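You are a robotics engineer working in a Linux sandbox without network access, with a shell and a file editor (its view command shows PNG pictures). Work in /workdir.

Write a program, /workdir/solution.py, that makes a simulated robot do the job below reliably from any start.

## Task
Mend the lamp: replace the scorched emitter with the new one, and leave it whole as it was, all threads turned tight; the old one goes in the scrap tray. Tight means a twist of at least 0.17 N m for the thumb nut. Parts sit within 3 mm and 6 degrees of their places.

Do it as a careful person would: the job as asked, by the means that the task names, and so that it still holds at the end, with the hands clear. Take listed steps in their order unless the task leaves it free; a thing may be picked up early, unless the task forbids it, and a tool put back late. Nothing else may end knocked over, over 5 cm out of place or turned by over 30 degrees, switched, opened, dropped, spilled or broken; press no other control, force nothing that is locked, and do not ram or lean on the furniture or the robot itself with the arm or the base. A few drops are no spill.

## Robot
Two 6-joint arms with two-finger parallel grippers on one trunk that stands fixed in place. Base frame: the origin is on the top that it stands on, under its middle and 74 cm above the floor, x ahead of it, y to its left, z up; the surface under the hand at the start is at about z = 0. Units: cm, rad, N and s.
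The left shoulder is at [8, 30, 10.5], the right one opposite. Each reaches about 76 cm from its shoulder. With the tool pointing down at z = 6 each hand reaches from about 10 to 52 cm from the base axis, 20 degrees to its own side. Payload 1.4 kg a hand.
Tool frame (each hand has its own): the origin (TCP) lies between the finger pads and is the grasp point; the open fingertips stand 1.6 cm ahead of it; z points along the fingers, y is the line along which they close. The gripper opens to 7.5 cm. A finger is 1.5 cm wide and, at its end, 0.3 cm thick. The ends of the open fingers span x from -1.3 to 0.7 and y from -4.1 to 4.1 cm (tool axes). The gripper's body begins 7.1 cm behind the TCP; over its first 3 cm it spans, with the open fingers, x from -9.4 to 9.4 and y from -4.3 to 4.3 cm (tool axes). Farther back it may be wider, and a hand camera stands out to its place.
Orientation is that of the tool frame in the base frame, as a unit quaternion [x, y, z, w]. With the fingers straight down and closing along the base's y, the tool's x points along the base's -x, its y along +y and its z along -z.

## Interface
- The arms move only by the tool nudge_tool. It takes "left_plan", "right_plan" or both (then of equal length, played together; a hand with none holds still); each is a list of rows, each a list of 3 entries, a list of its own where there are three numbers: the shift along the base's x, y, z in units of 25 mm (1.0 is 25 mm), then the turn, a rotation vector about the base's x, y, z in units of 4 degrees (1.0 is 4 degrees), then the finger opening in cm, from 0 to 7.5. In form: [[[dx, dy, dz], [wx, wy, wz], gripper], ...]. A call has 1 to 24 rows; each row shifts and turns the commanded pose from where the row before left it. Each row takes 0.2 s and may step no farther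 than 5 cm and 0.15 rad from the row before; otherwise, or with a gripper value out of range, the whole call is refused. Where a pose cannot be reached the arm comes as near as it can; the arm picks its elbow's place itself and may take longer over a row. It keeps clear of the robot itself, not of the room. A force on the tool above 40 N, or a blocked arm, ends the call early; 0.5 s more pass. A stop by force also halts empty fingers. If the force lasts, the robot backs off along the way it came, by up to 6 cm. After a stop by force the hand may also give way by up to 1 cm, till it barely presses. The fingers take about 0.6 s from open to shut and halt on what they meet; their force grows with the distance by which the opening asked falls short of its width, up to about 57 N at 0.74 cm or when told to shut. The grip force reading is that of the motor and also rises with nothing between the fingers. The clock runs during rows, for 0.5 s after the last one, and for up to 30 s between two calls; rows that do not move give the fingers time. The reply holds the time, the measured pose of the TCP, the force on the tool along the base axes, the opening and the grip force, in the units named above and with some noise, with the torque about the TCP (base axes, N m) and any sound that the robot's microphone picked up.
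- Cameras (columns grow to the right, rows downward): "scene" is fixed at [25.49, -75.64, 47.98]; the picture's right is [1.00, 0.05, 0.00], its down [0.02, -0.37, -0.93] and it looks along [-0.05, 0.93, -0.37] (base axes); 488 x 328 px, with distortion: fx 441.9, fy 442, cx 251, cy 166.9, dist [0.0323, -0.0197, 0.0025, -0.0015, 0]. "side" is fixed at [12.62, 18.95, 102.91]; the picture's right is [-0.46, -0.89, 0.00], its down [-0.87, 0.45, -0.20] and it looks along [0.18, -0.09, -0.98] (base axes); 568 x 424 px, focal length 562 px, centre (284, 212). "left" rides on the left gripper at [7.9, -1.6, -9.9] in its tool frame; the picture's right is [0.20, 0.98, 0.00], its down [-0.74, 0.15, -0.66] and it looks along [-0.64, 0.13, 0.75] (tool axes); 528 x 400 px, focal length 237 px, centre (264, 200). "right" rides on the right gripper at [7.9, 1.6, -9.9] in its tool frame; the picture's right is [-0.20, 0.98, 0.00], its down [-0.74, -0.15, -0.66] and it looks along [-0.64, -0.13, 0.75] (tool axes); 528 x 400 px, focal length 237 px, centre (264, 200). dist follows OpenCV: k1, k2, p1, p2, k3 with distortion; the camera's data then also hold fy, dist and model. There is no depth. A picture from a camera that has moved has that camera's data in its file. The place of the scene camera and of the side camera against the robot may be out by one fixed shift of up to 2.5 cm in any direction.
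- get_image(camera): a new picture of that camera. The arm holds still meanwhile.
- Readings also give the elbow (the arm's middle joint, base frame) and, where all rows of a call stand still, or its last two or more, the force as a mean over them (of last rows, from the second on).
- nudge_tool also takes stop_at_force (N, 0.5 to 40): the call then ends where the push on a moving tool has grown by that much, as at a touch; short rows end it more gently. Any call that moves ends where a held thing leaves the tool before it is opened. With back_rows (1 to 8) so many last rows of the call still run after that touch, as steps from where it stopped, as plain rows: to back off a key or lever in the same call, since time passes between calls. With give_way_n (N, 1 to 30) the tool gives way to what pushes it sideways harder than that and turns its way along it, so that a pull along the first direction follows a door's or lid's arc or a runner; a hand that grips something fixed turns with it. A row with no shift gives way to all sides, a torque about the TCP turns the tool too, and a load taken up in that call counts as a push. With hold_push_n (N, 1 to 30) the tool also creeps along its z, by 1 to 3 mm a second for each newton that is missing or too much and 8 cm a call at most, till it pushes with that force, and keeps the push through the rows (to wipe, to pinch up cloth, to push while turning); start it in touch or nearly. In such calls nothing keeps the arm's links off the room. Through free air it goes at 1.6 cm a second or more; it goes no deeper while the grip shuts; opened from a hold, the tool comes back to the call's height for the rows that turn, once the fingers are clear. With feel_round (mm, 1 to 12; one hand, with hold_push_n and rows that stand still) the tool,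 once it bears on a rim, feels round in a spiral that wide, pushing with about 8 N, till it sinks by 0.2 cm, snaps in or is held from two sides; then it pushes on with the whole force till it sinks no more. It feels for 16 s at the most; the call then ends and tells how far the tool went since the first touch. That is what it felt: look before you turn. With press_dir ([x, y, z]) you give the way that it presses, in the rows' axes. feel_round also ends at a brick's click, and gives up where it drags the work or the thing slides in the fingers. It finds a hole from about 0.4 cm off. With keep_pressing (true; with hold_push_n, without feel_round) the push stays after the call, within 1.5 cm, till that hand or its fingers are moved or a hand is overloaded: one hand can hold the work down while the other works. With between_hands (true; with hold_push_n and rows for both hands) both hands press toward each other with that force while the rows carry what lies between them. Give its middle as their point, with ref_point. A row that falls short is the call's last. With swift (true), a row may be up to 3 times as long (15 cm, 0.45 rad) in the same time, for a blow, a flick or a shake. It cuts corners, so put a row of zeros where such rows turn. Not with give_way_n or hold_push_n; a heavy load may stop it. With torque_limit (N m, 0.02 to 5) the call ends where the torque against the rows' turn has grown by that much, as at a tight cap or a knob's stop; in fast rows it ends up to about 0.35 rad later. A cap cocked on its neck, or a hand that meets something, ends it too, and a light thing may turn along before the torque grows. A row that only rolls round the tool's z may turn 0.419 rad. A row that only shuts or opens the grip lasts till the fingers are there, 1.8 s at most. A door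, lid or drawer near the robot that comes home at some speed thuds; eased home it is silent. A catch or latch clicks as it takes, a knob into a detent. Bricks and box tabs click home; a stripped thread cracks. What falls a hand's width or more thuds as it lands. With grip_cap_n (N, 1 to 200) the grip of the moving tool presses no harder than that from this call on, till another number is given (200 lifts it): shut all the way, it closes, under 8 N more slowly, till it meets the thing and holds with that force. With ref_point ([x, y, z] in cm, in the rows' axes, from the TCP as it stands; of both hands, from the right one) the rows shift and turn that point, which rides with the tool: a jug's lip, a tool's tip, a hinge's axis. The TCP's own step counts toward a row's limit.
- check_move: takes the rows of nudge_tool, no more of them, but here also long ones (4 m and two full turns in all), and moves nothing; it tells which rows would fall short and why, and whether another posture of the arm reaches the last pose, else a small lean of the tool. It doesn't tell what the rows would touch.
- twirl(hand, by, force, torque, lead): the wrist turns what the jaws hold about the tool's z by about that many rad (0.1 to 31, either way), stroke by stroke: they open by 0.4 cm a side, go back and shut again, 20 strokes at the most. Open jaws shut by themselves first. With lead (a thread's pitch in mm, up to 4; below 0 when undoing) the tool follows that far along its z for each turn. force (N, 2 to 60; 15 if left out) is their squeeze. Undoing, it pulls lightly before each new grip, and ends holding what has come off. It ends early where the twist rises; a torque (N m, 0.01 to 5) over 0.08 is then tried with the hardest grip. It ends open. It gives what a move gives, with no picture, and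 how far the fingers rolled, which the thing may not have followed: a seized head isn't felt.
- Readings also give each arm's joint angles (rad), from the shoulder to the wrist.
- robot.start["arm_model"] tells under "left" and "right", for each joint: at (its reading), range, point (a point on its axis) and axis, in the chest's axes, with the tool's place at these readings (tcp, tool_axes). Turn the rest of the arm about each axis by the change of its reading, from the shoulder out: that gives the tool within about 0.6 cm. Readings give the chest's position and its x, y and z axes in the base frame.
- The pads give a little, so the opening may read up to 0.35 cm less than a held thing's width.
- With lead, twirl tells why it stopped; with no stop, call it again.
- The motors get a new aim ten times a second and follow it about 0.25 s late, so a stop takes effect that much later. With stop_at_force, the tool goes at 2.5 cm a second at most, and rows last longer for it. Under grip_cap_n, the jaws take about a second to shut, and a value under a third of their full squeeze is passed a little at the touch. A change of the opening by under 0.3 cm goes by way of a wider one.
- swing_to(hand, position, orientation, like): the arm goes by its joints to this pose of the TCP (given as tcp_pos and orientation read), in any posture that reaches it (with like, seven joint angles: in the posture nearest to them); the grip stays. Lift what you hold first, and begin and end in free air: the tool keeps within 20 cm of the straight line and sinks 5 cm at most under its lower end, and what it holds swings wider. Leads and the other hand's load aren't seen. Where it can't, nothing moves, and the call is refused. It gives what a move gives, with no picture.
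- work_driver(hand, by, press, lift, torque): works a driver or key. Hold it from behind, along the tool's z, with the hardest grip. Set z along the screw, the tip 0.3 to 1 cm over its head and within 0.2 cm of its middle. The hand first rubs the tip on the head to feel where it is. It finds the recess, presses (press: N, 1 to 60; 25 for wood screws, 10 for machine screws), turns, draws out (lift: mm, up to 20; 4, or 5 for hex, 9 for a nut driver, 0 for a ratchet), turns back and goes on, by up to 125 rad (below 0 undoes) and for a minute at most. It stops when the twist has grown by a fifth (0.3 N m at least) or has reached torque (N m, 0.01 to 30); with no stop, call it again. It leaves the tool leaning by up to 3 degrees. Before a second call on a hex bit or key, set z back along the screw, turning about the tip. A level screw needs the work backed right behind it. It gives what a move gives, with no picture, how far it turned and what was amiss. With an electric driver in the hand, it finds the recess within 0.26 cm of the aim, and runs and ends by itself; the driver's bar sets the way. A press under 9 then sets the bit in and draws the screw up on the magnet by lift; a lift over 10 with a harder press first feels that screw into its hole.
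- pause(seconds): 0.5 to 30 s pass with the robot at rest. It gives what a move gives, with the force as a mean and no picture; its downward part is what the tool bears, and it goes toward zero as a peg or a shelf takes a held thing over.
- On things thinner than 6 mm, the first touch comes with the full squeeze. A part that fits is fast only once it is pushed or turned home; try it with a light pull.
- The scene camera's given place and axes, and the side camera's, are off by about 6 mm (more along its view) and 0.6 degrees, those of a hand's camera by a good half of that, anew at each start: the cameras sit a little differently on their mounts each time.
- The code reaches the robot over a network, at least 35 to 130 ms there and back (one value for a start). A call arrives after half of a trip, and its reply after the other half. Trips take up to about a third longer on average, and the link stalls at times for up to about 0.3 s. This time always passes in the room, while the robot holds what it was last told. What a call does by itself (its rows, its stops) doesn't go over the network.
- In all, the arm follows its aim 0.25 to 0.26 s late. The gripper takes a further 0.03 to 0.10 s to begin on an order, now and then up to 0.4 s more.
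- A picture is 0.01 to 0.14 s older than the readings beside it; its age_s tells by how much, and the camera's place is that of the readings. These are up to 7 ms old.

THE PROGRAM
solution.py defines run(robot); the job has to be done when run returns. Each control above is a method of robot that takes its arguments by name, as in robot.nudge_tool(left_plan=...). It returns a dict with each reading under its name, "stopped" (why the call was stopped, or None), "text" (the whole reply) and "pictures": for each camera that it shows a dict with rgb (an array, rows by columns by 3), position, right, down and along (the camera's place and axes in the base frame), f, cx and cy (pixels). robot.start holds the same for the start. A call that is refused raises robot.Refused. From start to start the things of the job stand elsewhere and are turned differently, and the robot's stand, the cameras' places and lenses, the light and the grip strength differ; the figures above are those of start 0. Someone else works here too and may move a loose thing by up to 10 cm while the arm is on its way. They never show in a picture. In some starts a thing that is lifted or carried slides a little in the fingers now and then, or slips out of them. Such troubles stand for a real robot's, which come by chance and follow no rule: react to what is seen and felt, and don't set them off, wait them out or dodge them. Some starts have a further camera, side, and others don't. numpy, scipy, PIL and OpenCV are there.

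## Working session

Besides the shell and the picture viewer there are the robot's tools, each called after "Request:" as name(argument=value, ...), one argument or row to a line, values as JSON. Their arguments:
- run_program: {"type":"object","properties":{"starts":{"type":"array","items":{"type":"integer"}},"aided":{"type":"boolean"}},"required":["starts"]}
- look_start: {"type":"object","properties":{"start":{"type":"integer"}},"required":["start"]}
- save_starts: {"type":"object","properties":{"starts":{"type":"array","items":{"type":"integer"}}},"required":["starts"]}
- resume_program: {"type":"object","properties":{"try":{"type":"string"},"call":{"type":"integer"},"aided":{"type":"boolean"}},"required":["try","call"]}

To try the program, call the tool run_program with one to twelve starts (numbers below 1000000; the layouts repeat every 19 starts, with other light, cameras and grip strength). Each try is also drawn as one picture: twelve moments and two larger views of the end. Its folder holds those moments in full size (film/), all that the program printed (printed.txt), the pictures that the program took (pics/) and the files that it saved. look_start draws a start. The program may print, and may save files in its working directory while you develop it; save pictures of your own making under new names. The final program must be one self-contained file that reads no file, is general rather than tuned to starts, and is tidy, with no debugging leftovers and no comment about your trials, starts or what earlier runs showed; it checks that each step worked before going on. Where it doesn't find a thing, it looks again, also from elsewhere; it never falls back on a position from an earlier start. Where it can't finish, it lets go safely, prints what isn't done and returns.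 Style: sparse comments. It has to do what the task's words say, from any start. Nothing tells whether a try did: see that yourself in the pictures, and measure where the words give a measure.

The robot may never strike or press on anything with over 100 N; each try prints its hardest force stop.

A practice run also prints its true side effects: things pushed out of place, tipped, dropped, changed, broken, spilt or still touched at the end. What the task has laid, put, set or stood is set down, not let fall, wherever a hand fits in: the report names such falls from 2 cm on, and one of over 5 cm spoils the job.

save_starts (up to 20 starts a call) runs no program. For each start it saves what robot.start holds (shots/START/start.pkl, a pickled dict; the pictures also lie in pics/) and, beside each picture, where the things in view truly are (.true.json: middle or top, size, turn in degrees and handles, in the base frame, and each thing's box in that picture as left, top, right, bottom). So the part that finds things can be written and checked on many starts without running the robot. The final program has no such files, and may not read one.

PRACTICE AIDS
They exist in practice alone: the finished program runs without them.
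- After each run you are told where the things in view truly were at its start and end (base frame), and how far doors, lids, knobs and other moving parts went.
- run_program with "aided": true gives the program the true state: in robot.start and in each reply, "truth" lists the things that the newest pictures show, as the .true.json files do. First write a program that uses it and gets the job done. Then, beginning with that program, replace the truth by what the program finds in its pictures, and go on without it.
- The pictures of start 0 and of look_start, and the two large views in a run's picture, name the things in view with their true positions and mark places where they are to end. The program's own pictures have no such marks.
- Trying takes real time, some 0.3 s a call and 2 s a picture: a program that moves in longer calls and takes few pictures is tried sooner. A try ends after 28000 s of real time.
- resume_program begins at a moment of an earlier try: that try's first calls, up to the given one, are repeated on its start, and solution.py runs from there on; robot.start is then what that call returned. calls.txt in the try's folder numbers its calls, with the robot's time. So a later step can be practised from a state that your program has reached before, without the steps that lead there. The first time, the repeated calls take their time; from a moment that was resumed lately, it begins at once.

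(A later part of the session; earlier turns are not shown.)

```bash
cd /workdir && cat src/h_nuts.py src/f_hand.py
```

```text
# ---------------------------------------------------------------- the thumb nuts

STROKE, LEAD = 1.7, 0.1 / (2 * np.pi)  # a stroke turns the hand from -STROKE to STROKE; cm per rad
THREAD = 0.61  # a nut comes off this high over its seat
NUT_GRIP = downward((0.1, 0, 1.87), 0)
NUT_OPEN, NUT_SHUT = 3.7, 1.5
TIGHT = 0.38  # N m beyond the friction, well over the 0.17 asked for


class Stud:
    """Turns a nut on one stud. Heights count from the nut's seat, angles from the middle of a stroke."""

    def __init__(self, worker, nut):
        self.worker, self.hand, self.bench, self.nut = worker, worker.hand, worker.bench, nut
        self.seat = flat(*nut.pose[:3, 3], self.hand.bearing(nut.pose[:3, 3]))
        self.height, self.angle, self.friction = 0.0, 0.0, []

    def place(self, angle, height=None):
        return self.seat @ flat(0, 0, self.height if height is None else height, angle)

    def carries_nut(self):
        if self.nut.lost:
            self.worker.find(self.nut)
        off = inv(self.seat) @ self.nut.pose
        return not self.hand.held and norm(off[:2, 3]) < 0.6 and abs(off[2, 3]) < THREAD + 0.5 and tilt_of(off) < 0.15

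    def measure(self):
        view, nut = self.hand.look_at_lamp(), self.nut
        others = self.bench.others(view, nut)
        fit = view.locate(NUT, view.world @ self.place(0), springs((0.01, 0.01, 0.2), 0.002), others, 10)
        if self.bench.judge(nut, view, fit, others) is None:
            nut.lost = True
            raise Trouble('a thumb nut is not on its stud')
        height = (inv(view.world @ self.seat) @ fit.T)[2, 3]
        LOG('nut', round(self.height, 3), round(height, 3), twist_of(inv(self.place(self.angle) @ NUT_GRIP) @ self.hand.tool()) / (1, 1, 1, DEG, DEG, DEG))
        if abs(height - self.height) > 0.18:
            self.height = height
        nut.pose, nut.lost = self.place(0), False

    def line_up(self, over=0.0):
        for attempt in range(5):
            self.measure()
            goal = raised(self.place(self.angle), over) @ NUT_GRIP
            miss = twist_of(pose(-Z) @ inv(self.hand.tool()) @ goal @ pose(Z))
            size = max(norm(miss[:3]) / 0.18, norm(miss[3:5]) / (1.5 * DEG))
            if size > 1:
                self.hand.correct(goal, Z)
            if size < 2:
                return
        raise Trouble('the hand does not come to the thumb nut')

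    def approach(self, angle):
        self.angle = angle
        self.hand.travel(raised(self.place(angle), 2.2) @ NUT_GRIP, NUT_OPEN)
        self.line_up(2.2)
        self.hand.move(self.place(angle) @ NUT_GRIP, pace=0.6)

    def leave(self):
        self.hand.send([self.hand.q])
        self.hand.move(raised(self.hand.tool(), 3.2), opening=NUT_OPEN, pace=1)

    def turn(self, angle, opening=None, grip=NUT_GRIP, press=0.0):
        """Swings the hand round the stud, with the nut unless the fingers are open. Returns the twist against the turn."""
        hand, path, q = self.hand, [], self.hand.q
        height = self.height + (0 if opening == NUT_OPEN else LEAD * (angle - self.angle))
        n = 1 + int(abs(angle - self.angle) / (0.3 if opening == NUT_OPEN else 0.25))
        for at, level in np.linspace((self.angle, self.height), (angle, height), n + 1)[1:]:
            q = hand.solve(self.place(at, level - press) @ grip, q)
            if q is None:
                raise Trouble('a thumb nut is out of reach')
            path.append(q)
        reply = hand.follow(path, opening=opening, swift=True)
        twist = -np.sign(angle - self.angle) * reply[hand.name + '_torque'][2]
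        LOG('turn', round(angle, 2), 'twist', twist, 'gap', hand.gap, reply[hand.name + '_force'])
        self.angle, self.height = angle, height
        return twist

    def comes_off(self, grip=None):
        """Pulls lightly at the gripped nut, and ends holding it if it is free."""
        hand, nut = self.hand, self.nut
        q, before = hand.q, hand.tool()
        hand.held, nut.grip = nut, inv(self.place(self.angle)) @ before if grip is None else grip
        hand.move(raised(before, 1.2), pace=0.5)
        LOG('pull', round(hand.tool()[2, 3] - before[2, 3], 2), hand.reply[hand.name + '_force'])
        if hand.tool()[2, 3] < before[2, 3] + 0.45:
            hand.held, nut.pose = None, self.place(0)
            hand.send([q])
        return hand.held is nut

    def undo(self):
        if self.carries_nut():
            self.approach(-STROKE)
            for _ in range(20):
                self.line_up()
                self.turn(STROKE, NUT_SHUT)
                if self.height > THREAD and self.comes_off():
                    self.worker.lift(1.0)
                    break
                self.turn(-STROKE, NUT_OPEN)
            else:
                raise Trouble('a thumb nut does not come off')
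        self.worker.clear_away(self.nut)

    def start(self):
        """Sets the nut on the stud and turns it till the thread holds it."""
        for _ in range(3):
            self.worker.take_squarely(self.nut)
            seat = self.worker.thread(self.nut, self.place(0, THREAD), STUD_TOP - NUT_FOOT - THREAD)
            self.angle, self.height = yaw_of(inv(self.seat) @ seat), THREAD
            self.hand.held, self.nut.pose = None, seat
            self.turn(-STROKE, grip=self.nut.grip, press=0.3)
            if not self.comes_off(self.nut.grip):
                return
        raise Trouble('a thumb nut does not take its thread')

    def run_down(self):
        """Screws the nut on till it is just short of the frame, which would tip under one nut alone."""
        if self.carries_nut():
            self.approach(STROKE)
        else:
            self.start()
            self.turn(STROKE, NUT_OPEN)
        for _ in range(20):
            self.line_up()
            left = (self.height - 0.025) / LEAD
            if left < 0.5:
                return self.leave()
            twist = self.turn(STROKE - min(left, 2 * STROKE), NUT_SHUT)
            self.friction.append(twist)
            if left < 2 * STROKE or (twist > np.median(self.friction) + 0.25 and self.height < 0.15):
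                return self.leave()
            if self.height > THREAD - 0.04 and self.comes_off():
                self.start()
            self.turn(STROKE, NUT_OPEN)
        raise Trouble('a thumb nut does not run down')

    def tighten(self, wanted):
        """Turns in ever smaller steps till the twist is reached or the fingers slip. Returns the angle that it took."""
        friction, turned = np.clip(np.median(self.friction or [0.1]), 0.03, 0.2), 0.0
        self.approach(0.9)
        for _ in range(8):
            self.line_up()
            self.hand.fingers(NUT_SHUT)
            twist = peak = 0.0
            while self.angle > -STROKE + 0.3:
                by = np.clip((wanted - twist) / 1.2, 0.07, min(0.3, 0.07 + turned))
                twist, turned = self.turn(self.angle - by) - friction, turned + by
                peak = max(peak, twist)
                if twist >= wanted or (peak > 0.3 and twist < peak - 0.1):
                    self.leave()
                    return turned
            self.hand.send([self.hand.q])
            self.turn(0.9, NUT_OPEN)
        raise Trouble('a thumb nut does not get tight')


# ---------------------------------------------------------------- the job

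def tighten_evenly(studs):
    for stud in studs[::-1]:
        stud.tighten(TIGHT / 2)
    for i in range(8):
        if studs[1 - i % 2].tighten(TIGHT) < 0.3 and i > 0:
            return
    raise Trouble('the thumb nuts do not stay tight')


def inspect_lamp(worker, studs):
    hand, bench = worker.hand, worker.bench
    hand.travel(hand.facing(bench.lamp.middle(), 0, 1, 13), 7.5)
    if not worker.seated(bench.frame, FRAME_FOOT):
        raise Trouble('the window frame is not on its seat')
    for stud in studs:
        stud.measure()
        if stud.height > 0.2:
            raise Trouble('a thumb nut is not down on the window frame')


def inspect_tray(worker):
    hand, bench = worker.hand, worker.bench
    if not hand.held:
        hand.travel(hand.facing(bench.tray.middle(), 0, 3, 12), 7.5)
        worker.sight(bench.tray)
        worker.sight(bench.old)
    worker.discard(bench.old)


def persist(worker, action, tries=8):
    for attempt in range(tries):
        try:
            if attempt:
                worker.back_off()
            return action()
        except Trouble as trouble:
            LOG('TROUBLE', trouble)
            if attempt == tries - 1:
                raise


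def withdraw(worker):
    """Sets down what the hand still holds and takes the hand out of the way."""
    hand = worker.hand
    if hand.held:
        worker.set_aside()
    hand.travel(hand.post(-0.45, 22, 15), 7.5)


def run(robot):
    bench = Bench()
    try:
        hand, view, fit = choose_hand([Hand(robot, name, bench) for name in ('right', 'left')])
        worker = Worker(hand)
        worker.survey(view, fit)
    except (Trouble, robot.Refused) as trouble:
        print(f'Nothing is done: {trouble}.')
        return
    studs = [Stud(worker, nut) for nut in bench.nuts]
    steps = [('take off the first thumb nut', studs[0].undo),
             ('take off the second thumb nut', studs[1].undo),
             ('lift off the window frame', lambda: worker.clear_away(bench.frame)),
             ('put the scorched emitter in the scrap tray', lambda: worker.discard(bench.old)),
             ('fit the new emitter', lambda: worker.fit(bench.new, SINK_TOP, PIN_TOP)),
             ('put the window frame back', lambda: worker.fit(bench.frame, FRAME_FOOT, STUD_TOP)),
             ('screw on the first thumb nut', studs[0].run_down),
             ('screw on the second thumb nut', studs[1].run_down),
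             ('tighten the thumb nuts', lambda: tighten_evenly(studs)),
             ('check the lamp', lambda: inspect_lamp(worker, studs)),
             ('check the scrap tray', lambda: inspect_tray(worker))]
    try:
        while steps:
            LOG('STEP', steps[0][0])
            hand.relax()
            persist(worker, steps[0][1])
            del steps[0]
        print('The lamp is mended.')
    except (Trouble, robot.Refused) as trouble:
        print(f'Stopped: {trouble}. Not done: {", ".join(name for name, _ in steps)}.')
    try:
        if steps:
            worker.back_off()
        persist(worker, lambda: withdraw(worker), 3)
    except (Trouble, robot.Refused) as trouble:
        print(f'The hand is not clear: {trouble}.')
    LOG('DONE')


# ---------------------------------------------------------------- a hand that sees

class Hand(Arm):
    """The joint readings are off by a bias, which pictures of things of known pose reveal."""

    def __init__(self, robot, name, bench):
        super().__init__(robot, name)
        self.bench, self.held = bench, None
        self.told_mount, self.finger_shots = self.mount, []
        self.usual_bias = np.zeros(6)
        self.study_fingers(robot.start['pictures'][name])

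    def study_fingers(self, data):
        self.finger_shots.append((Picture(data), self.gap))
        self.mount = find_mount(self.finger_shots, self.told_mount, self.side).T

    def send(self, commands, opening=None, **options):
        reply = super().send(commands, opening, **options)
        if self.held:
            part, part.pose = self.held, self.tool() @ inv(self.held.grip)
            if self.gap < self.opening + 0.2 or 'left the tool' in (reply['stopped'] or ''):
                self.held, part.lost = None, True
                raise Trouble(f'the {part.name} slipped out')
        if reply['stopped']:
            raise Trouble(reply['stopped'])
        return reply

    def look(self, study=False):
        data = self.robot.get_image(camera=self.name)['pictures'][self.name]
        if study:
            self.study_fingers(data)
        self.bias = self.usual_bias
        view = View(data, self.mount, self.gap, self.q, self.tool())
        if self.held:
            self.check_grip(view)
        return view

    def check_grip(self, view):
        """Measures where the held part sits in the fingers."""
        part, prior = self.held, self.mount @ inv(self.held.grip)
        others = self.bench.others(view, part)
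        fit = view.locate(part.model, prior, springs(0.3, 0.04), others)
        if fit.support < 0.55 or self.bench.judge(part, view, fit, others) is None:
            slides = RANDOM.normal(size=(4000, 6)) * (0.6, 0.1, 0.6, 0.04, 0.4, 0.04)
            middle = inv(part.grip) @ pose(part.model.middle)
            guesses = self.tool() @ poses(middle[:3, 3] + slides[:, :3], Rotation.from_rotvec(slides[:, 3:]).as_matrix() @ middle[:3, :3])
            fits = [view.refine(part.model, T, T, springs(0.3, 0.04), others) for T in view.climb(part.model, guesses, LOOSE / 2)]
            fit = max([fit] + fits, key=lambda one: one.score + 60 * view.likeness(part.model, one.T, others)[0])
        part.grip = inv(fit.T) @ self.mount
        part.pose = self.tool() @ inv(part.grip)

    def anchor(self, view, T, fit):
        """Takes the bias under which the fitted thing has the pose T."""
        q = self.solve(T @ inv(fit.T) @ self.mount, self.q)
        if q is not None:
            self.bias = self.bias + q - self.q
        view.world = self.mount @ inv(self.tool())
        if self.held:
            self.held.pose = self.tool() @ inv(self.held.grip)

    def look_at_lamp(self):
        bench, view = self.bench, self.look()
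        model, mounted = BODY, [thing for thing in bench.known() if thing.mounted]
        for thing in mounted:
            model = model.plus(thing.model, inv(bench.lamp.pose) @ thing.pose)
        fit = view.locate(model, view.world @ bench.lamp.pose, springs(0.15, (0.002, 0.002, 0.004)),
                          bench.others(view, bench.lamp, *mounted))
        LOG('lamp', round(fit.support, 2), round(fit.count), twist_of(inv(view.world @ bench.lamp.pose) @ fit.T) / (1, 1, 1, DEG, DEG, DEG))
        if fit.support < 0.4:
            raise Trouble('the lamp is out of sight')
        self.anchor(view, bench.lamp.pose, fit)
        return view

    def calibrate(self, sightings, lamp):
        """Fits the bias and the lamp's pose to (joint readings, fit of the lamp) pairs."""
        floor = np.linalg.inv(springs(0.04, 0.003))
        weights = [np.linalg.cholesky(np.linalg.inv(4 * fit.cov + floor)).T for _, fit in sightings]

        def misses(x):
            return np.concatenate([x[:6] / 0.05] + [
                weight @ twist_of(inv(fit.T) @ self.mount @ inv(self.forward(q + x[:6])) @ flat(x[6], x[7], 0, x[8]))
                for (q, fit), weight in zip(sightings, weights)])
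        x = least_squares(misses, np.r_[self.usual_bias, lamp[:2, 3], yaw_of(lamp)], loss='soft_l1', x_scale='jac').x
        self.bias = self.usual_bias = x[:6]
        LOG('calibrate', x[:6] / DEG, x[6:], abs(misses(x)[6:]).reshape(-1, 6).max(axis=1))
        return flat(x[6], x[7], 0, x[8])

    def post(self, inward, radius, height, lean=0.0):
        bearing = -self.side * inward
        return downward((*(self.foot + radius * toward(bearing)), height), bearing, lean)

    def facing(self, place, turn, back, height, lean=0.0):
        heading = self.bearing(place) + turn
        return downward((*(place[:2] - back * toward(heading)), height), heading, lean)

    def reaches(self, *places):
        return all(self.room(self.solve(T)) > 0.06 for T in places)

    def slack(self, T, opening, *but):
        """By how much the gripper clears everything, less an allowance that grows from the fingertips back."""
        points = gripper_points(opening)
        return (self.bench.clearance(apply(T, points), *but) - np.minimum(0.12 + 0.1 * (TIP - points[:, 2]), 0.6)).min()

    def eased(self, T):
        """T leant outward as far as the wrist's range calls for, or None."""
        axis = rot(self.bearing(T[:3, 3]) * Z) @ -Y
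        leant = (pose(T[:3, 3], rot(lean * axis) @ T[:3, :3]) for lean in np.arange(0, 0.31, 0.05))
        return next((S for S in leant if self.room(self.solve(S)) > 0.02), None)

    def route(self, stops, opening):
        """Poses through the stops, each raised as far as it takes to pass over things, or None."""
        points = gripper_points(max(opening, self.gap))
        if self.held:
            points = np.vstack([points, apply(inv(self.held.grip), np.vstack([self.held.model.outline, self.held.model.specks[::3, :3]]))])
        line = stops[:1] + [T for A, B in zip(stops, stops[1:]) for T in self.between(A, B, 2.5)]
        heights = []
        for T in line:
            lifts = (lift for lift in np.arange(0, 16, 0.4) if self.bench.clearance(apply(raised(T, lift), points), self.held).min() > 1.6)
            heights.append(T[2, 3] + next(lifts, 99))
        path = [self.eased(raised(T, max(heights[max(i - 1, 0):i + 2]) - T[2, 3])) for i, T in enumerate(line)]
        return None if any(T is None for T in path) else path

    def way_to(self, goal, opening):
        start = self.tool()
        near = [self.post(-self.side * self.bearing(T[:3, 3]), 22, 12) for T in (start, goal)]
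        routes = (self.route(stops, opening) for stops in ([start, goal], [start, near[1], goal], [start, *near, goal]))
        return next(filter(None, routes), None)

    def travel(self, goal, opening=None):
        path = self.way_to(goal, opening or 0)
        if not path:
            raise Trouble('there is no clear way')
        self.move(*path, goal, opening=opening)

    def look_from(self, goal):
        """A view from the goal or from as near above it as is free, or None."""
        opening = None if self.held else 7.5
        path = self.way_to(goal, opening or 0)
        if not path:
            return None
        self.move(*path, opening=opening)
        return self.look()

    def park(self):
        self.move(self.post(-0.45, 22, 15))
```

```bash
cd /workdir && cat src/b_vision.py src/c_models.py
```

```text
# ---------------------------------------------------------------- edge models

BLURS = (2.5, 1.4, 0.8, 0.55)
TABLE, OPAQUE, RED, WARM, GREY, PALE, DARK, CLEAR = range(8)
DIRECTIONS = unit(np.array([p for p in itertools.product(range(-3, 4), repeat=3) if np.abs(p).max() == 3], np.float32))


class Model:
    """Edges, round outlines, coloured specks and the solids that may hide them."""

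    def __init__(self):
        self.edges = np.zeros((0, 7))  # point, tangent, weight
        self.rounds = np.zeros((0, 8))  # point on the axis, axis, signed radius, weight
        self.specks = np.zeros((0, 4))  # point, colour
        self.solids, self.aspects = [], {}

    def outline(self):
        return np.vstack([solid.points for solid in self.solids])

    def middle(self):
        return (self.outline.min(axis=0) + self.outline.max(axis=0)) / 2

    def radius(self):
        return norm(self.outline - self.middle).max()

    def line(self, a, b, n, weight=1.0):
        a, b = np.array(a, float), np.array(b, float)
        points = a + ((np.arange(n) + 0.7) / (n + 0.4))[:, None] * (b - a)
        self.edges = np.vstack([self.edges, np.c_[points, np.tile(np.r_[unit(b - a), weight], (n, 1))]])
        return self

    def rectangle(self, hx, hy, z, nx, ny, weight=1.0):
        for s in (-1, 1):
            self.line((-hx, s * hy, z), (hx, s * hy, z), nx, weight)
            self.line((s * hx, -hy, z), (s * hx, hy, z), ny, weight)
        return self

    def uprights(self, hx, hy, z0, z1, n, weight=1.0):
        for x, y in itertools.product((-hx, hx), (-hy, hy)):
            self.line((x, y, z0), (x, y, z1), n, weight)
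        return self

    def circle(self, x, y, z, radius, n, weight=1.0):
        a = np.arange(n) * 2 * np.pi / n
        c, s, one = np.cos(a), np.sin(a), np.ones(n)
        self.edges = np.vstack([self.edges, np.c_[x + radius * c, y + radius * s, z * one, -s, c, 0 * one, weight * one]])
        return self

    def block(self, hx, hy, z0, z1):
        self.solids.append(Solid(corners((-hx, -hy, z0), (hx, hy, z1))))
        return self

    def rod(self, a, b, radius, n, weight=1.0):
        a, b = np.array(a, float), np.array(b, float)
        axis = unit(b - a)
        points = a + ((np.arange(n) + 0.5) / max(n, 1))[:, None] * (b - a)
        for r in (-radius, radius):
            self.rounds = np.vstack([self.rounds, np.c_[points, np.tile(np.r_[axis, r, weight], (n, 1))]])
        u = unit(np.cross(axis, X))
        ring = radius * np.array([rot(axis * k * np.pi / 8) @ u for k in range(16)])
        self.solids.append(Solid(np.vstack([a + ring, b + ring])))
        return self

    def painted(self, colour_at):
        twin = Model().plus(self, pose())
        points = np.vstack([solid.skin(self.radius / 8) for solid in self.solids])
        colours = np.broadcast_to(colour_at(*points.T), len(points))
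        twin.specks = np.c_[points, colours][colours != CLEAR]
        return twin

    def plus(self, other, T):
        both = Model()
        for kind in ('edges', 'rounds'):
            rows = getattr(other, kind).copy()
            rows[:, :3], rows[:, 3:6] = apply(T, rows[:, :3]), rows[:, 3:6] @ T[:3, :3].T
            setattr(both, kind, np.vstack([getattr(self, kind), rows]))
        both.specks = np.vstack([self.specks, np.c_[apply(T, other.specks[:, :3]), other.specks[:, 3]]])
        both.solids = self.solids + [Solid(apply(T, s.points)) for s in other.solids]
        return both

    def samples(self, eye):
        centre, axis, radius = self.rounds[:, :3], self.rounds[:, 3:6], self.rounds[:, 6:7]
        sight = eye - centre
        sight -= axis * (sight * axis).sum(axis=1, keepdims=True)
        sine = np.clip(abs(radius) / (norm(sight)[:, None] + 1e-9), 0, 0.9)
        rim = centre + abs(radius) * sine * unit(sight) + radius * np.sqrt(1 - sine ** 2) * np.cross(axis, unit(sight))
        return np.vstack([self.edges, np.c_[rim, axis, self.rounds[:, 7]]])

    def hides(self, eye, points, margin=-0.004):
        return np.any([np.zeros(len(points), bool)] + [solid.hides(eye, points, margin) for solid in self.solids], axis=0)

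    def aspect(self, key):
        """Some of the edges and specks that show toward one of the DIRECTIONS."""
        if key not in self.aspects:
            eye = self.middle + 20 * DIRECTIONS[key]
            shown = [rows[~self.hides(eye, rows[:, :3])].astype(np.float32) for rows in (self.samples(eye), self.specks)]
            weight = np.cumsum(shown[0][:, 6])
            self.aspects[key] = (shown[0][np.searchsorted(weight, np.linspace(0, weight[-1], 80, endpoint=False))],
                                 shown[1][np.linspace(0, len(shown[1]) - 1, 48).astype(int)])
        return self.aspects[key]

    def shown(self, places):
        """Edges and specks for each of many poses in a camera's frame."""
        eyes = -(places[:, None, :3, 3] @ places[:, :3, :3])[:, 0] - self.middle
        keys, which = np.unique((eyes @ DIRECTIONS.T).argmax(axis=1), return_inverse=True)
        return [np.array(rows)[which] for rows in zip(*map(self.aspect, keys))]


class Fit:
    def __init__(self, T, score=0.0, support=0.0, count=0, cov=np.eye(6)):
        self.T, self.score, self.support, self.count, self.cov = T, score, support, count, cov


class Picture:
    """A camera picture. Poses given to it are in the camera's frame: x right, y down, z along."""

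    def __init__(self, data):
        self.rgb = np.asarray(data['rgb'], np.float32)
        self.f, self.centre = float(data['f']), np.array([data['cx'], data['cy']]) - 0.5
        if data.get('dist') is not None:
            K = np.array([[self.f, 0, self.centre[0]], [0, self.f, self.centre[1]], [0, 0, 1]])
            self.rgb = cv2.undistort(self.rgb, K, np.asarray(data['dist'], float))
        axes = np.array([data['right'], data['down'], data['along']], float).T
        self.told = pose(data['position'], Rotation.from_matrix(axes).as_matrix())
        self.size = np.array(self.rgb.shape[1::-1])
        self.soft = cv2.GaussianBlur(self.rgb, (0, 0), 0.7)
        self.gx = cv2.Scharr(self.soft, -1, 1, 0, scale=1 / 32)
        self.gy = cv2.Scharr(self.soft, -1, 0, 1, scale=1 / 32)
        self.blind = np.zeros(self.rgb.shape[:2], np.uint8)
        self.rough = [2 * cv2.GaussianBlur(g, (0, 0), 1.3) for g in (self.gx, self.gy)]

    def project(self, points):
        return self.f * points[..., :2] / np.maximum(points[..., 2:], 0.2) + self.centre

    def pixels(self, points):
        at = np.clip(self.project(points) + 0.5, 0, self.size - 1).astype(int)
        return at[..., 1], at[..., 0]

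    def rays(self, pixels):
        pixels = np.asarray(pixels, float)
        return np.concatenate([(pixels - self.centre) / self.f, np.ones(pixels.shape[:-1] + (1,))], axis=-1)

    def open_to_view(self, points, others=()):
        uv = self.project(points)
        inside = (points[:, 2] > 1) & (uv > 2).all(axis=1) & (uv < self.size - 3).all(axis=1)
        for other, place in others:
            back = inv(place)
            inside &= ~other.hides(back[:3, 3], apply(back, points), 0.08)
        return inside & (self.blind[self.pixels(points)] == 0)

    def visible(self, model, T, others=()):
        eye = inv(T)[:3, 3]
        rows = model.samples(eye)
        points = apply(T, rows[:, :3])
        return rows, self.open_to_view(points, others) & ~model.hides(eye, rows[:, :3])

    def normals(self, rows, T):
        uv = self.project(apply(T, rows[:, :3]))
        along = unit(self.project(apply(T, rows[:, :3] + 0.01 * rows[:, 3:6])) - uv)
        return uv, along[:, ::-1] * (1, -1)

    def strength(self, uv, normal, offsets):
        """How strong an edge that runs across each normal is, at these offsets along it."""
        along = normal[:, ::-1] * (-1, 1)
        gx = gy = 0
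        for aside in (-1.0, 0.0, 1.0):
            at = ((uv + aside * along)[:, None] + offsets[None, :, None] * normal[:, None]).astype(np.float32)
            gx = gx + cv2.remap(self.gx, at, None, cv2.INTER_CUBIC) / 3
            gy = gy + cv2.remap(self.gy, at, None, cv2.INTER_CUBIC) / 3
        nx, ny = normal[:, 0, None, None], normal[:, 1, None, None]
        return norm(gx * nx + gy * ny), norm(gy * nx - gx * ny)

    def crossings(self, uv, normal, reach):
        """Offsets and merits of the best few edges near each sample."""
        offsets = np.arange(-reach, reach + 0.01, 0.5)
        across, askew = self.strength(uv, normal, offsets)
        before, here, after = across[:, :-2], across[:, 1:-1], across[:, 2:]
        merit = edge_merit(here, askew[:, 1:-1]) * ((here > before) & (here >= after))
        where = offsets[1:-1] + 0.25 * (after - before) / np.maximum(2 * here - before - after, 1e-6) * (merit > 0)
        best = np.argsort(-merit, axis=1)[:, :4]
        return np.take_along_axis(where, best, 1), np.take_along_axis(merit, best, 1)

    def jacobian(self, rows, T, normal):
        points = apply(T, rows[:, :3])
        depth = points[:, 2:]
        slope = np.c_[normal, -(normal * points[:, :2]).sum(axis=1, keepdims=True) / depth] * self.f / depth
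        slope = slope @ T[:3, :3]
        return np.c_[slope, np.cross(rows[:, :3], slope)]

    def scores(self, rows, places):
        """A rough match of edge samples for each of many poses, good to about two pixels."""
        turned = places[:, :3, :3].transpose(0, 2, 1)
        points = rows[..., :3] @ turned + places[:, None, :3, 3]
        uv = self.project(points)
        along = unit(self.project(points + 0.01 * rows[..., 3:6] @ turned) - uv).astype(np.float32)
        gx, gy = (cv2.remap(g, uv.astype(np.float32), None, cv2.INTER_LINEAR) for g in self.rough)
        tx, ty = along[..., :1], along[..., 1:]
        return edge_merit(norm(gx * ty - gy * tx), norm(gx * tx + gy * ty)).mean(axis=1)

    def refine(self, model, T, prior, stiffness, others=(), blurs=BLURS):
        return refine([(self, model, others)], T, prior, stiffness, blurs)

    def shifts(self, model, T, reach, others=(), count=3):
        """The model's best places within so many pixels, as poses."""
        rows, keep = self.visible(model, T, others)
        rows = rows[keep][::1 + keep.sum() // 300]
        if len(rows) < 8:
            return [T]
        uv, normal = self.normals(rows, T)
        span = int(1.5 * reach) + 1
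        merit = edge_merit(*self.strength(uv, normal, np.arange(-span, span + 1.0))) * rows[:, 6:]
        grid = np.stack(np.meshgrid(*[np.arange(-reach, reach + 1)] * 2), axis=-1)
        score = merit[np.arange(len(rows)), (grid @ normal.T).round().astype(int) + span].sum(axis=-1).astype(np.float32)
        score = score - cv2.GaussianBlur(score, (0, 0), 3)
        peaks = np.argwhere(score == cv2.dilate(score, np.ones((5, 5), np.uint8)))
        peaks = sorted(peaks, key=lambda p: -score[tuple(p)])[:count]
        middle = apply(T, rows[:, :3].mean(axis=0))
        moved = [unit(self.rays(self.project(middle) + grid[tuple(p)])) * norm(middle) for p in peaks]
        return [pose(m - middle) @ T for m in moved]

    def locate(self, model, prior, stiffness, others=(), reach=12, count=3):
        starts = [prior] + self.shifts(model, prior, reach, others, count)
        return max((self.refine(model, T, prior, stiffness, others) for T in starts), key=lambda fit: fit.score)


def refine(sights, T, prior, stiffness, blurs=BLURS):
    """Pulls models onto the edges of their pictures; stiffness is the inverse covariance about the prior pose."""
    for blur in blurs:
        found = []
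        for picture, model, others in sights:
            rows, keep = picture.visible(model, T, others)
            if keep.sum() >= 8:
                start, normal = picture.normals(rows[keep], T)
                found.append((picture, rows[keep], start, normal, *picture.crossings(start, normal, np.ceil(2 + 2 * blur))))
        if not found:
            return Fit(T)
        for _ in range(4):
            away = twist_of(inv(prior) @ T)
            H, pull, hits, total = stiffness.copy(), -stiffness @ away, 0.0, 0.0
            for picture, rows, start, normal, where, merit in found:
                miss = where - ((picture.project(apply(T, rows[:, :3])) - start) * normal).sum(axis=1, keepdims=True)
                belief = merit * np.exp(-0.5 * (miss / blur) ** 2)
                share = belief / (belief.sum(axis=1, keepdims=True) + 0.15) * rows[:, 6:] / blur ** 2
                J = picture.jacobian(rows, T, normal)
                H += J.T @ (J * share.sum(axis=1, keepdims=True))
                pull += J.T @ (share * miss).sum(axis=1)
                hits += (merit * np.exp(-0.5 * (miss / 0.7) ** 2)).max(axis=1) @ rows[:, 6]
                total += rows[:, 6].sum()
            T = T @ step(np.linalg.solve(H, pull))
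    return Fit(T, hits - 0.3 * total - 0.25 * away @ stiffness @ away, hits / total, total, np.linalg.inv(H))


def edge_merit(across, askew):
    clean = np.maximum(across - 1.2 * askew - 1.0, 0)
    return clean / (clean + 3.0)


def springs(shift, turn):
    return np.diag(1 / np.r_[np.broadcast_to(shift, 3), np.broadcast_to(turn, 3)] ** 2)


# ---------------------------------------------------------------- shapes of the gripper

FINGER_FRONT = ((0.63, 0.281, 1.45), (0.64, 0.752, -1.2), (0.665, 0.929, -1.7), (0.665, 1.603, -3.3), (0.673, 2.225, -4.8))
FINGER_BACK = ((-0.764, 0.017, 1.202), (-1.864, 0.026, -0.023), (-3.464, 0.135, -1.823), (-5.064, 0.239, -3.61))
# Cuts through a finger: z, x from, x to, y from, y to.
FINGER_CUTS = ((1.6, -0.45, 0.62, 0.0, 0.27), (-1.3, -3.0, 0.68, 0.08, 0.78), (-4.0, -5.5, 0.75, 0.2, 1.9),
               (-5.2, -10.0, 0.8, 0.25, 2.4), (-7.1, -10.0, 0.85, 0.3, 2.7))
TIP = 1.6


def finger_edges(gap, side):
    model = Model()
    for s in (-1, 1):
        def at(x, y, z):
            return x, s * (y + gap / 2), z
        for a, b, n in zip(FINGER_FRONT, FINGER_FRONT[1:], (20, 4, 14, 14)):
            model.line(at(*a), at(*b), n)
        if gap / 2 + 1.65 * s * side > 1:
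            for a, b in zip(FINGER_BACK, FINGER_BACK[1:]):
                model.line(at(*a), at(*b), 10)
        model.line(at(0.56, 0.08, 1.57), at(0.56, 0.2, 1.57), 3, 3.0)
        model.line(at(0.56, -0.022, 1.0), at(0.87, 0.277, -5.6), 20, 0.3)
    model.line((0.612, side * (gap / 2 - 3.1), -6.382), (0.612, side * (gap / 2 - 1.8), -6.382), 12)
    return model.line((0.649, -side * (gap / 2 + 0.8), -6.19), (0.649, -side * (gap / 2 + 2.3), -6.19), 12)


def finger_hulls(gap):
    cuts = [corners((x0, y0 + gap / 2, z), (x1, y1 + gap / 2, z))[::2] for z, x0, x1, y0, y1 in FINGER_CUTS]
    return [np.vstack(pair) * (1, s, 1) for s in (-1, 1) for pair in zip(cuts, cuts[1:])]


PALM, WRIST = corners((-10, -4.4, -11), (0.9, 4.4, -6.3)), corners((-13, -3.5, -19), (9.6, 3.5, -9.8))
FINGER_SKIN = np.vstack([np.vstack([hull, Solid(hull).skin(0.7 - 0.15 * hull[0, 2])]) for hull in finger_hulls(0.01)])
HAND_SKIN = np.vstack([PALM, WRIST, Solid(PALM).skin(1.8), Solid(WRIST).skin(2.4)])


def gripper_points(gap):
    return np.vstack([FINGER_SKIN + gap / 2 * np.sign(FINGER_SKIN) * Y, HAND_SKIN])


def mask_gripper(picture, tool, gap):
    for hull in finger_hulls(gap) + [PALM]:
        outline = cv2.convexHull(picture.project(apply(tool, hull)).round().astype(np.int32))
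        cv2.fillConvexPoly(picture.blind, outline, 1)
    picture.blind = cv2.dilate(picture.blind, cv2.getStructuringElement(cv2.MORPH_ELLIPSE, (5, 5)))


def find_mount(shots, told, side):
    """The tool's pose in the hand camera's frame, from the fingers' outlines at known openings."""
    sights = [(picture, finger_edges(gap, side), ()) for picture, gap in shots]
    tries = told @ np.array([pose(d) for d in itertools.product(np.arange(-1.2, 1.21, 0.15), repeat=3)])
    scores = sum(picture.scores(model.edges[::2], tries) for picture, model, _ in sights)
    about_lens = np.eye(6)
    about_lens[:3, 3:] = -np.cross(inv(told)[:3, 3], np.eye(3)).T
    stiffness = about_lens.T @ springs(0.1, 0.002) @ about_lens
    return max((refine(sights, tries[i], told, stiffness) for i in np.argsort(-scores)[:3]), key=lambda fit: fit.support)


# ---------------------------------------------------------------- shapes of the lamp

STUD_Y, STUD_TOP, PIN_TOP = 3.4, 7.9, 5.6
SINK_TOP, FRAME_FOOT, NUT_FOOT = 5.0, 6.2, 7.2


def body_model():
    model = Model().rectangle(3.97, 7.47, 0.75, 24, 36).block(3.97, 7.47, 0, 0.75)
    for x, y in itertools.product((-3.01, 3.01), (-6.61, 6.61)):
        model.circle(x, y, 1.04, 0.437, 10).circle(x, y, 1.04, 0.145, 6)
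    model.rectangle(2.8, 4.79, 4.99, 16, 24).uprights(2.8, 4.79, 0.75, 4.99, 8).block(2.8, 4.79, 0.75, 4.99)
    for s in (-1, 1):
        model.line((-2.8, s * 4.79, 0.75), (2.8, s * 4.79, 0.75), 16).line((-2.83, s * 3.11, 4.06), (-2.83, s * 3.11, 4.96), 3)
        model.rod((0, s * STUD_Y, SINK_TOP), (0, s * STUD_Y, 7.75), 0.294, 12).circle(0, s * STUD_Y, 7.88, 0.211, 12)
    return model.line((-2.83, -3.11, 4.06), (-2.83, 3.11, 4.06), 14).rod((0, -4.79, 2.5), (0, -6.5, 2.5), 0.58, 6)


def emitter_model():
    model = Model().rectangle(1.8, 2.0, 1.2, 14, 14).rectangle(1.8, 2.0, 0.01, 14, 14).block(1.8, 2.0, 0.01, 1.2)
    model.uprights(1.8, 2.0, 0, 1.2, 4).rectangle(1.212, 1.212, 1.247, 10, 10)
    for x, y in itertools.product(0.562 * np.arange(-1.5, 2), repeat=2):
        model.circle(x, y, 1.25, 0.209, 8, 0.3)
    return model.circle(-1.305, 1.5, 1.2, 0.242, 14).circle(1.305, -1.5, 1.2, 0.242, 14)


def frame_model():
    model = Model().rectangle(2.19, 4.595, 1.0, 16, 30).rectangle(2.19, 4.595, 0.02, 16, 30).block(2.19, 4.595, 0.02, 1.0)
    model.uprights(2.19, 4.595, 0, 1.0, 3).circle(0, 0, 1.0, 1.54, 36)
    return model.circle(0, STUD_Y, 1.0, 0.385, 14).circle(0, -STUD_Y, 1.0, 0.385, 14)


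def nut_model():
    model = Model().circle(0, 0, 1.505, 1.181, 36).circle(0, 0, 0.557, 1.259, 36).circle(0, 0, 1.5, 0.313, 16)
    model.circle(0, 0, 0, 0.6, 24).circle(0, 0, 0, 0.313, 16).rod((0, 0, 0), (0, 0, 0.557), 0.6, 2)
    return model.rod((0, 0, 0.557), (0, 0, 1.43), 1.25, 4)


def tray_model():
    model = Model().rectangle(4.95, 6.47, 2.86, 24, 30).rectangle(4.81, 6.23, 0.0, 24, 30).block(4.8, 6.22, 0, 0.4)
    for axis, s in itertools.product((0, 1), (-1, 1)):
        wall = np.vstack([corners((-4.81, -6.23, 0), (4.81, 6.23, 0)), corners((-4.95, -6.47, 2.86), (4.95, 6.47, 2.86))])
        wall[wall[:, axis] * s < 0, axis] = s * (4.6, 6.1)[axis]
        model.solids.append(Solid(wall))
    return model


def on_chip(x, y, z):
    return (z > 1.19) & (abs(x) < 1.21) & (abs(y) < 1.21)


BODY = body_model().painted(lambda x, y, z: OPAQUE)
NEW_EMITTER = emitter_model().painted(lambda x, y, z: np.where(on_chip(x, y, z), PALE, WARM))
OLD_EMITTER = emitter_model().painted(lambda x, y, z: np.where(on_chip(x, y, z), DARK, WARM))
FRAME = frame_model().painted(lambda x, y, z: np.where(np.hypot(x, y) < 1.6, CLEAR, GREY))
NUT = nut_model().painted(lambda x, y, z: np.where(np.hypot(x, y) < 0.35, CLEAR, WARM))
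TRAY = tray_model().painted(lambda x, y, z: RED)
LAMP = BODY.plus(FRAME, flat(0, 0, FRAME_FOOT)).plus(NUT, flat(0, STUD_Y, NUT_FOOT)).plus(NUT, flat(0, -STUD_Y, NUT_FOOT))
```

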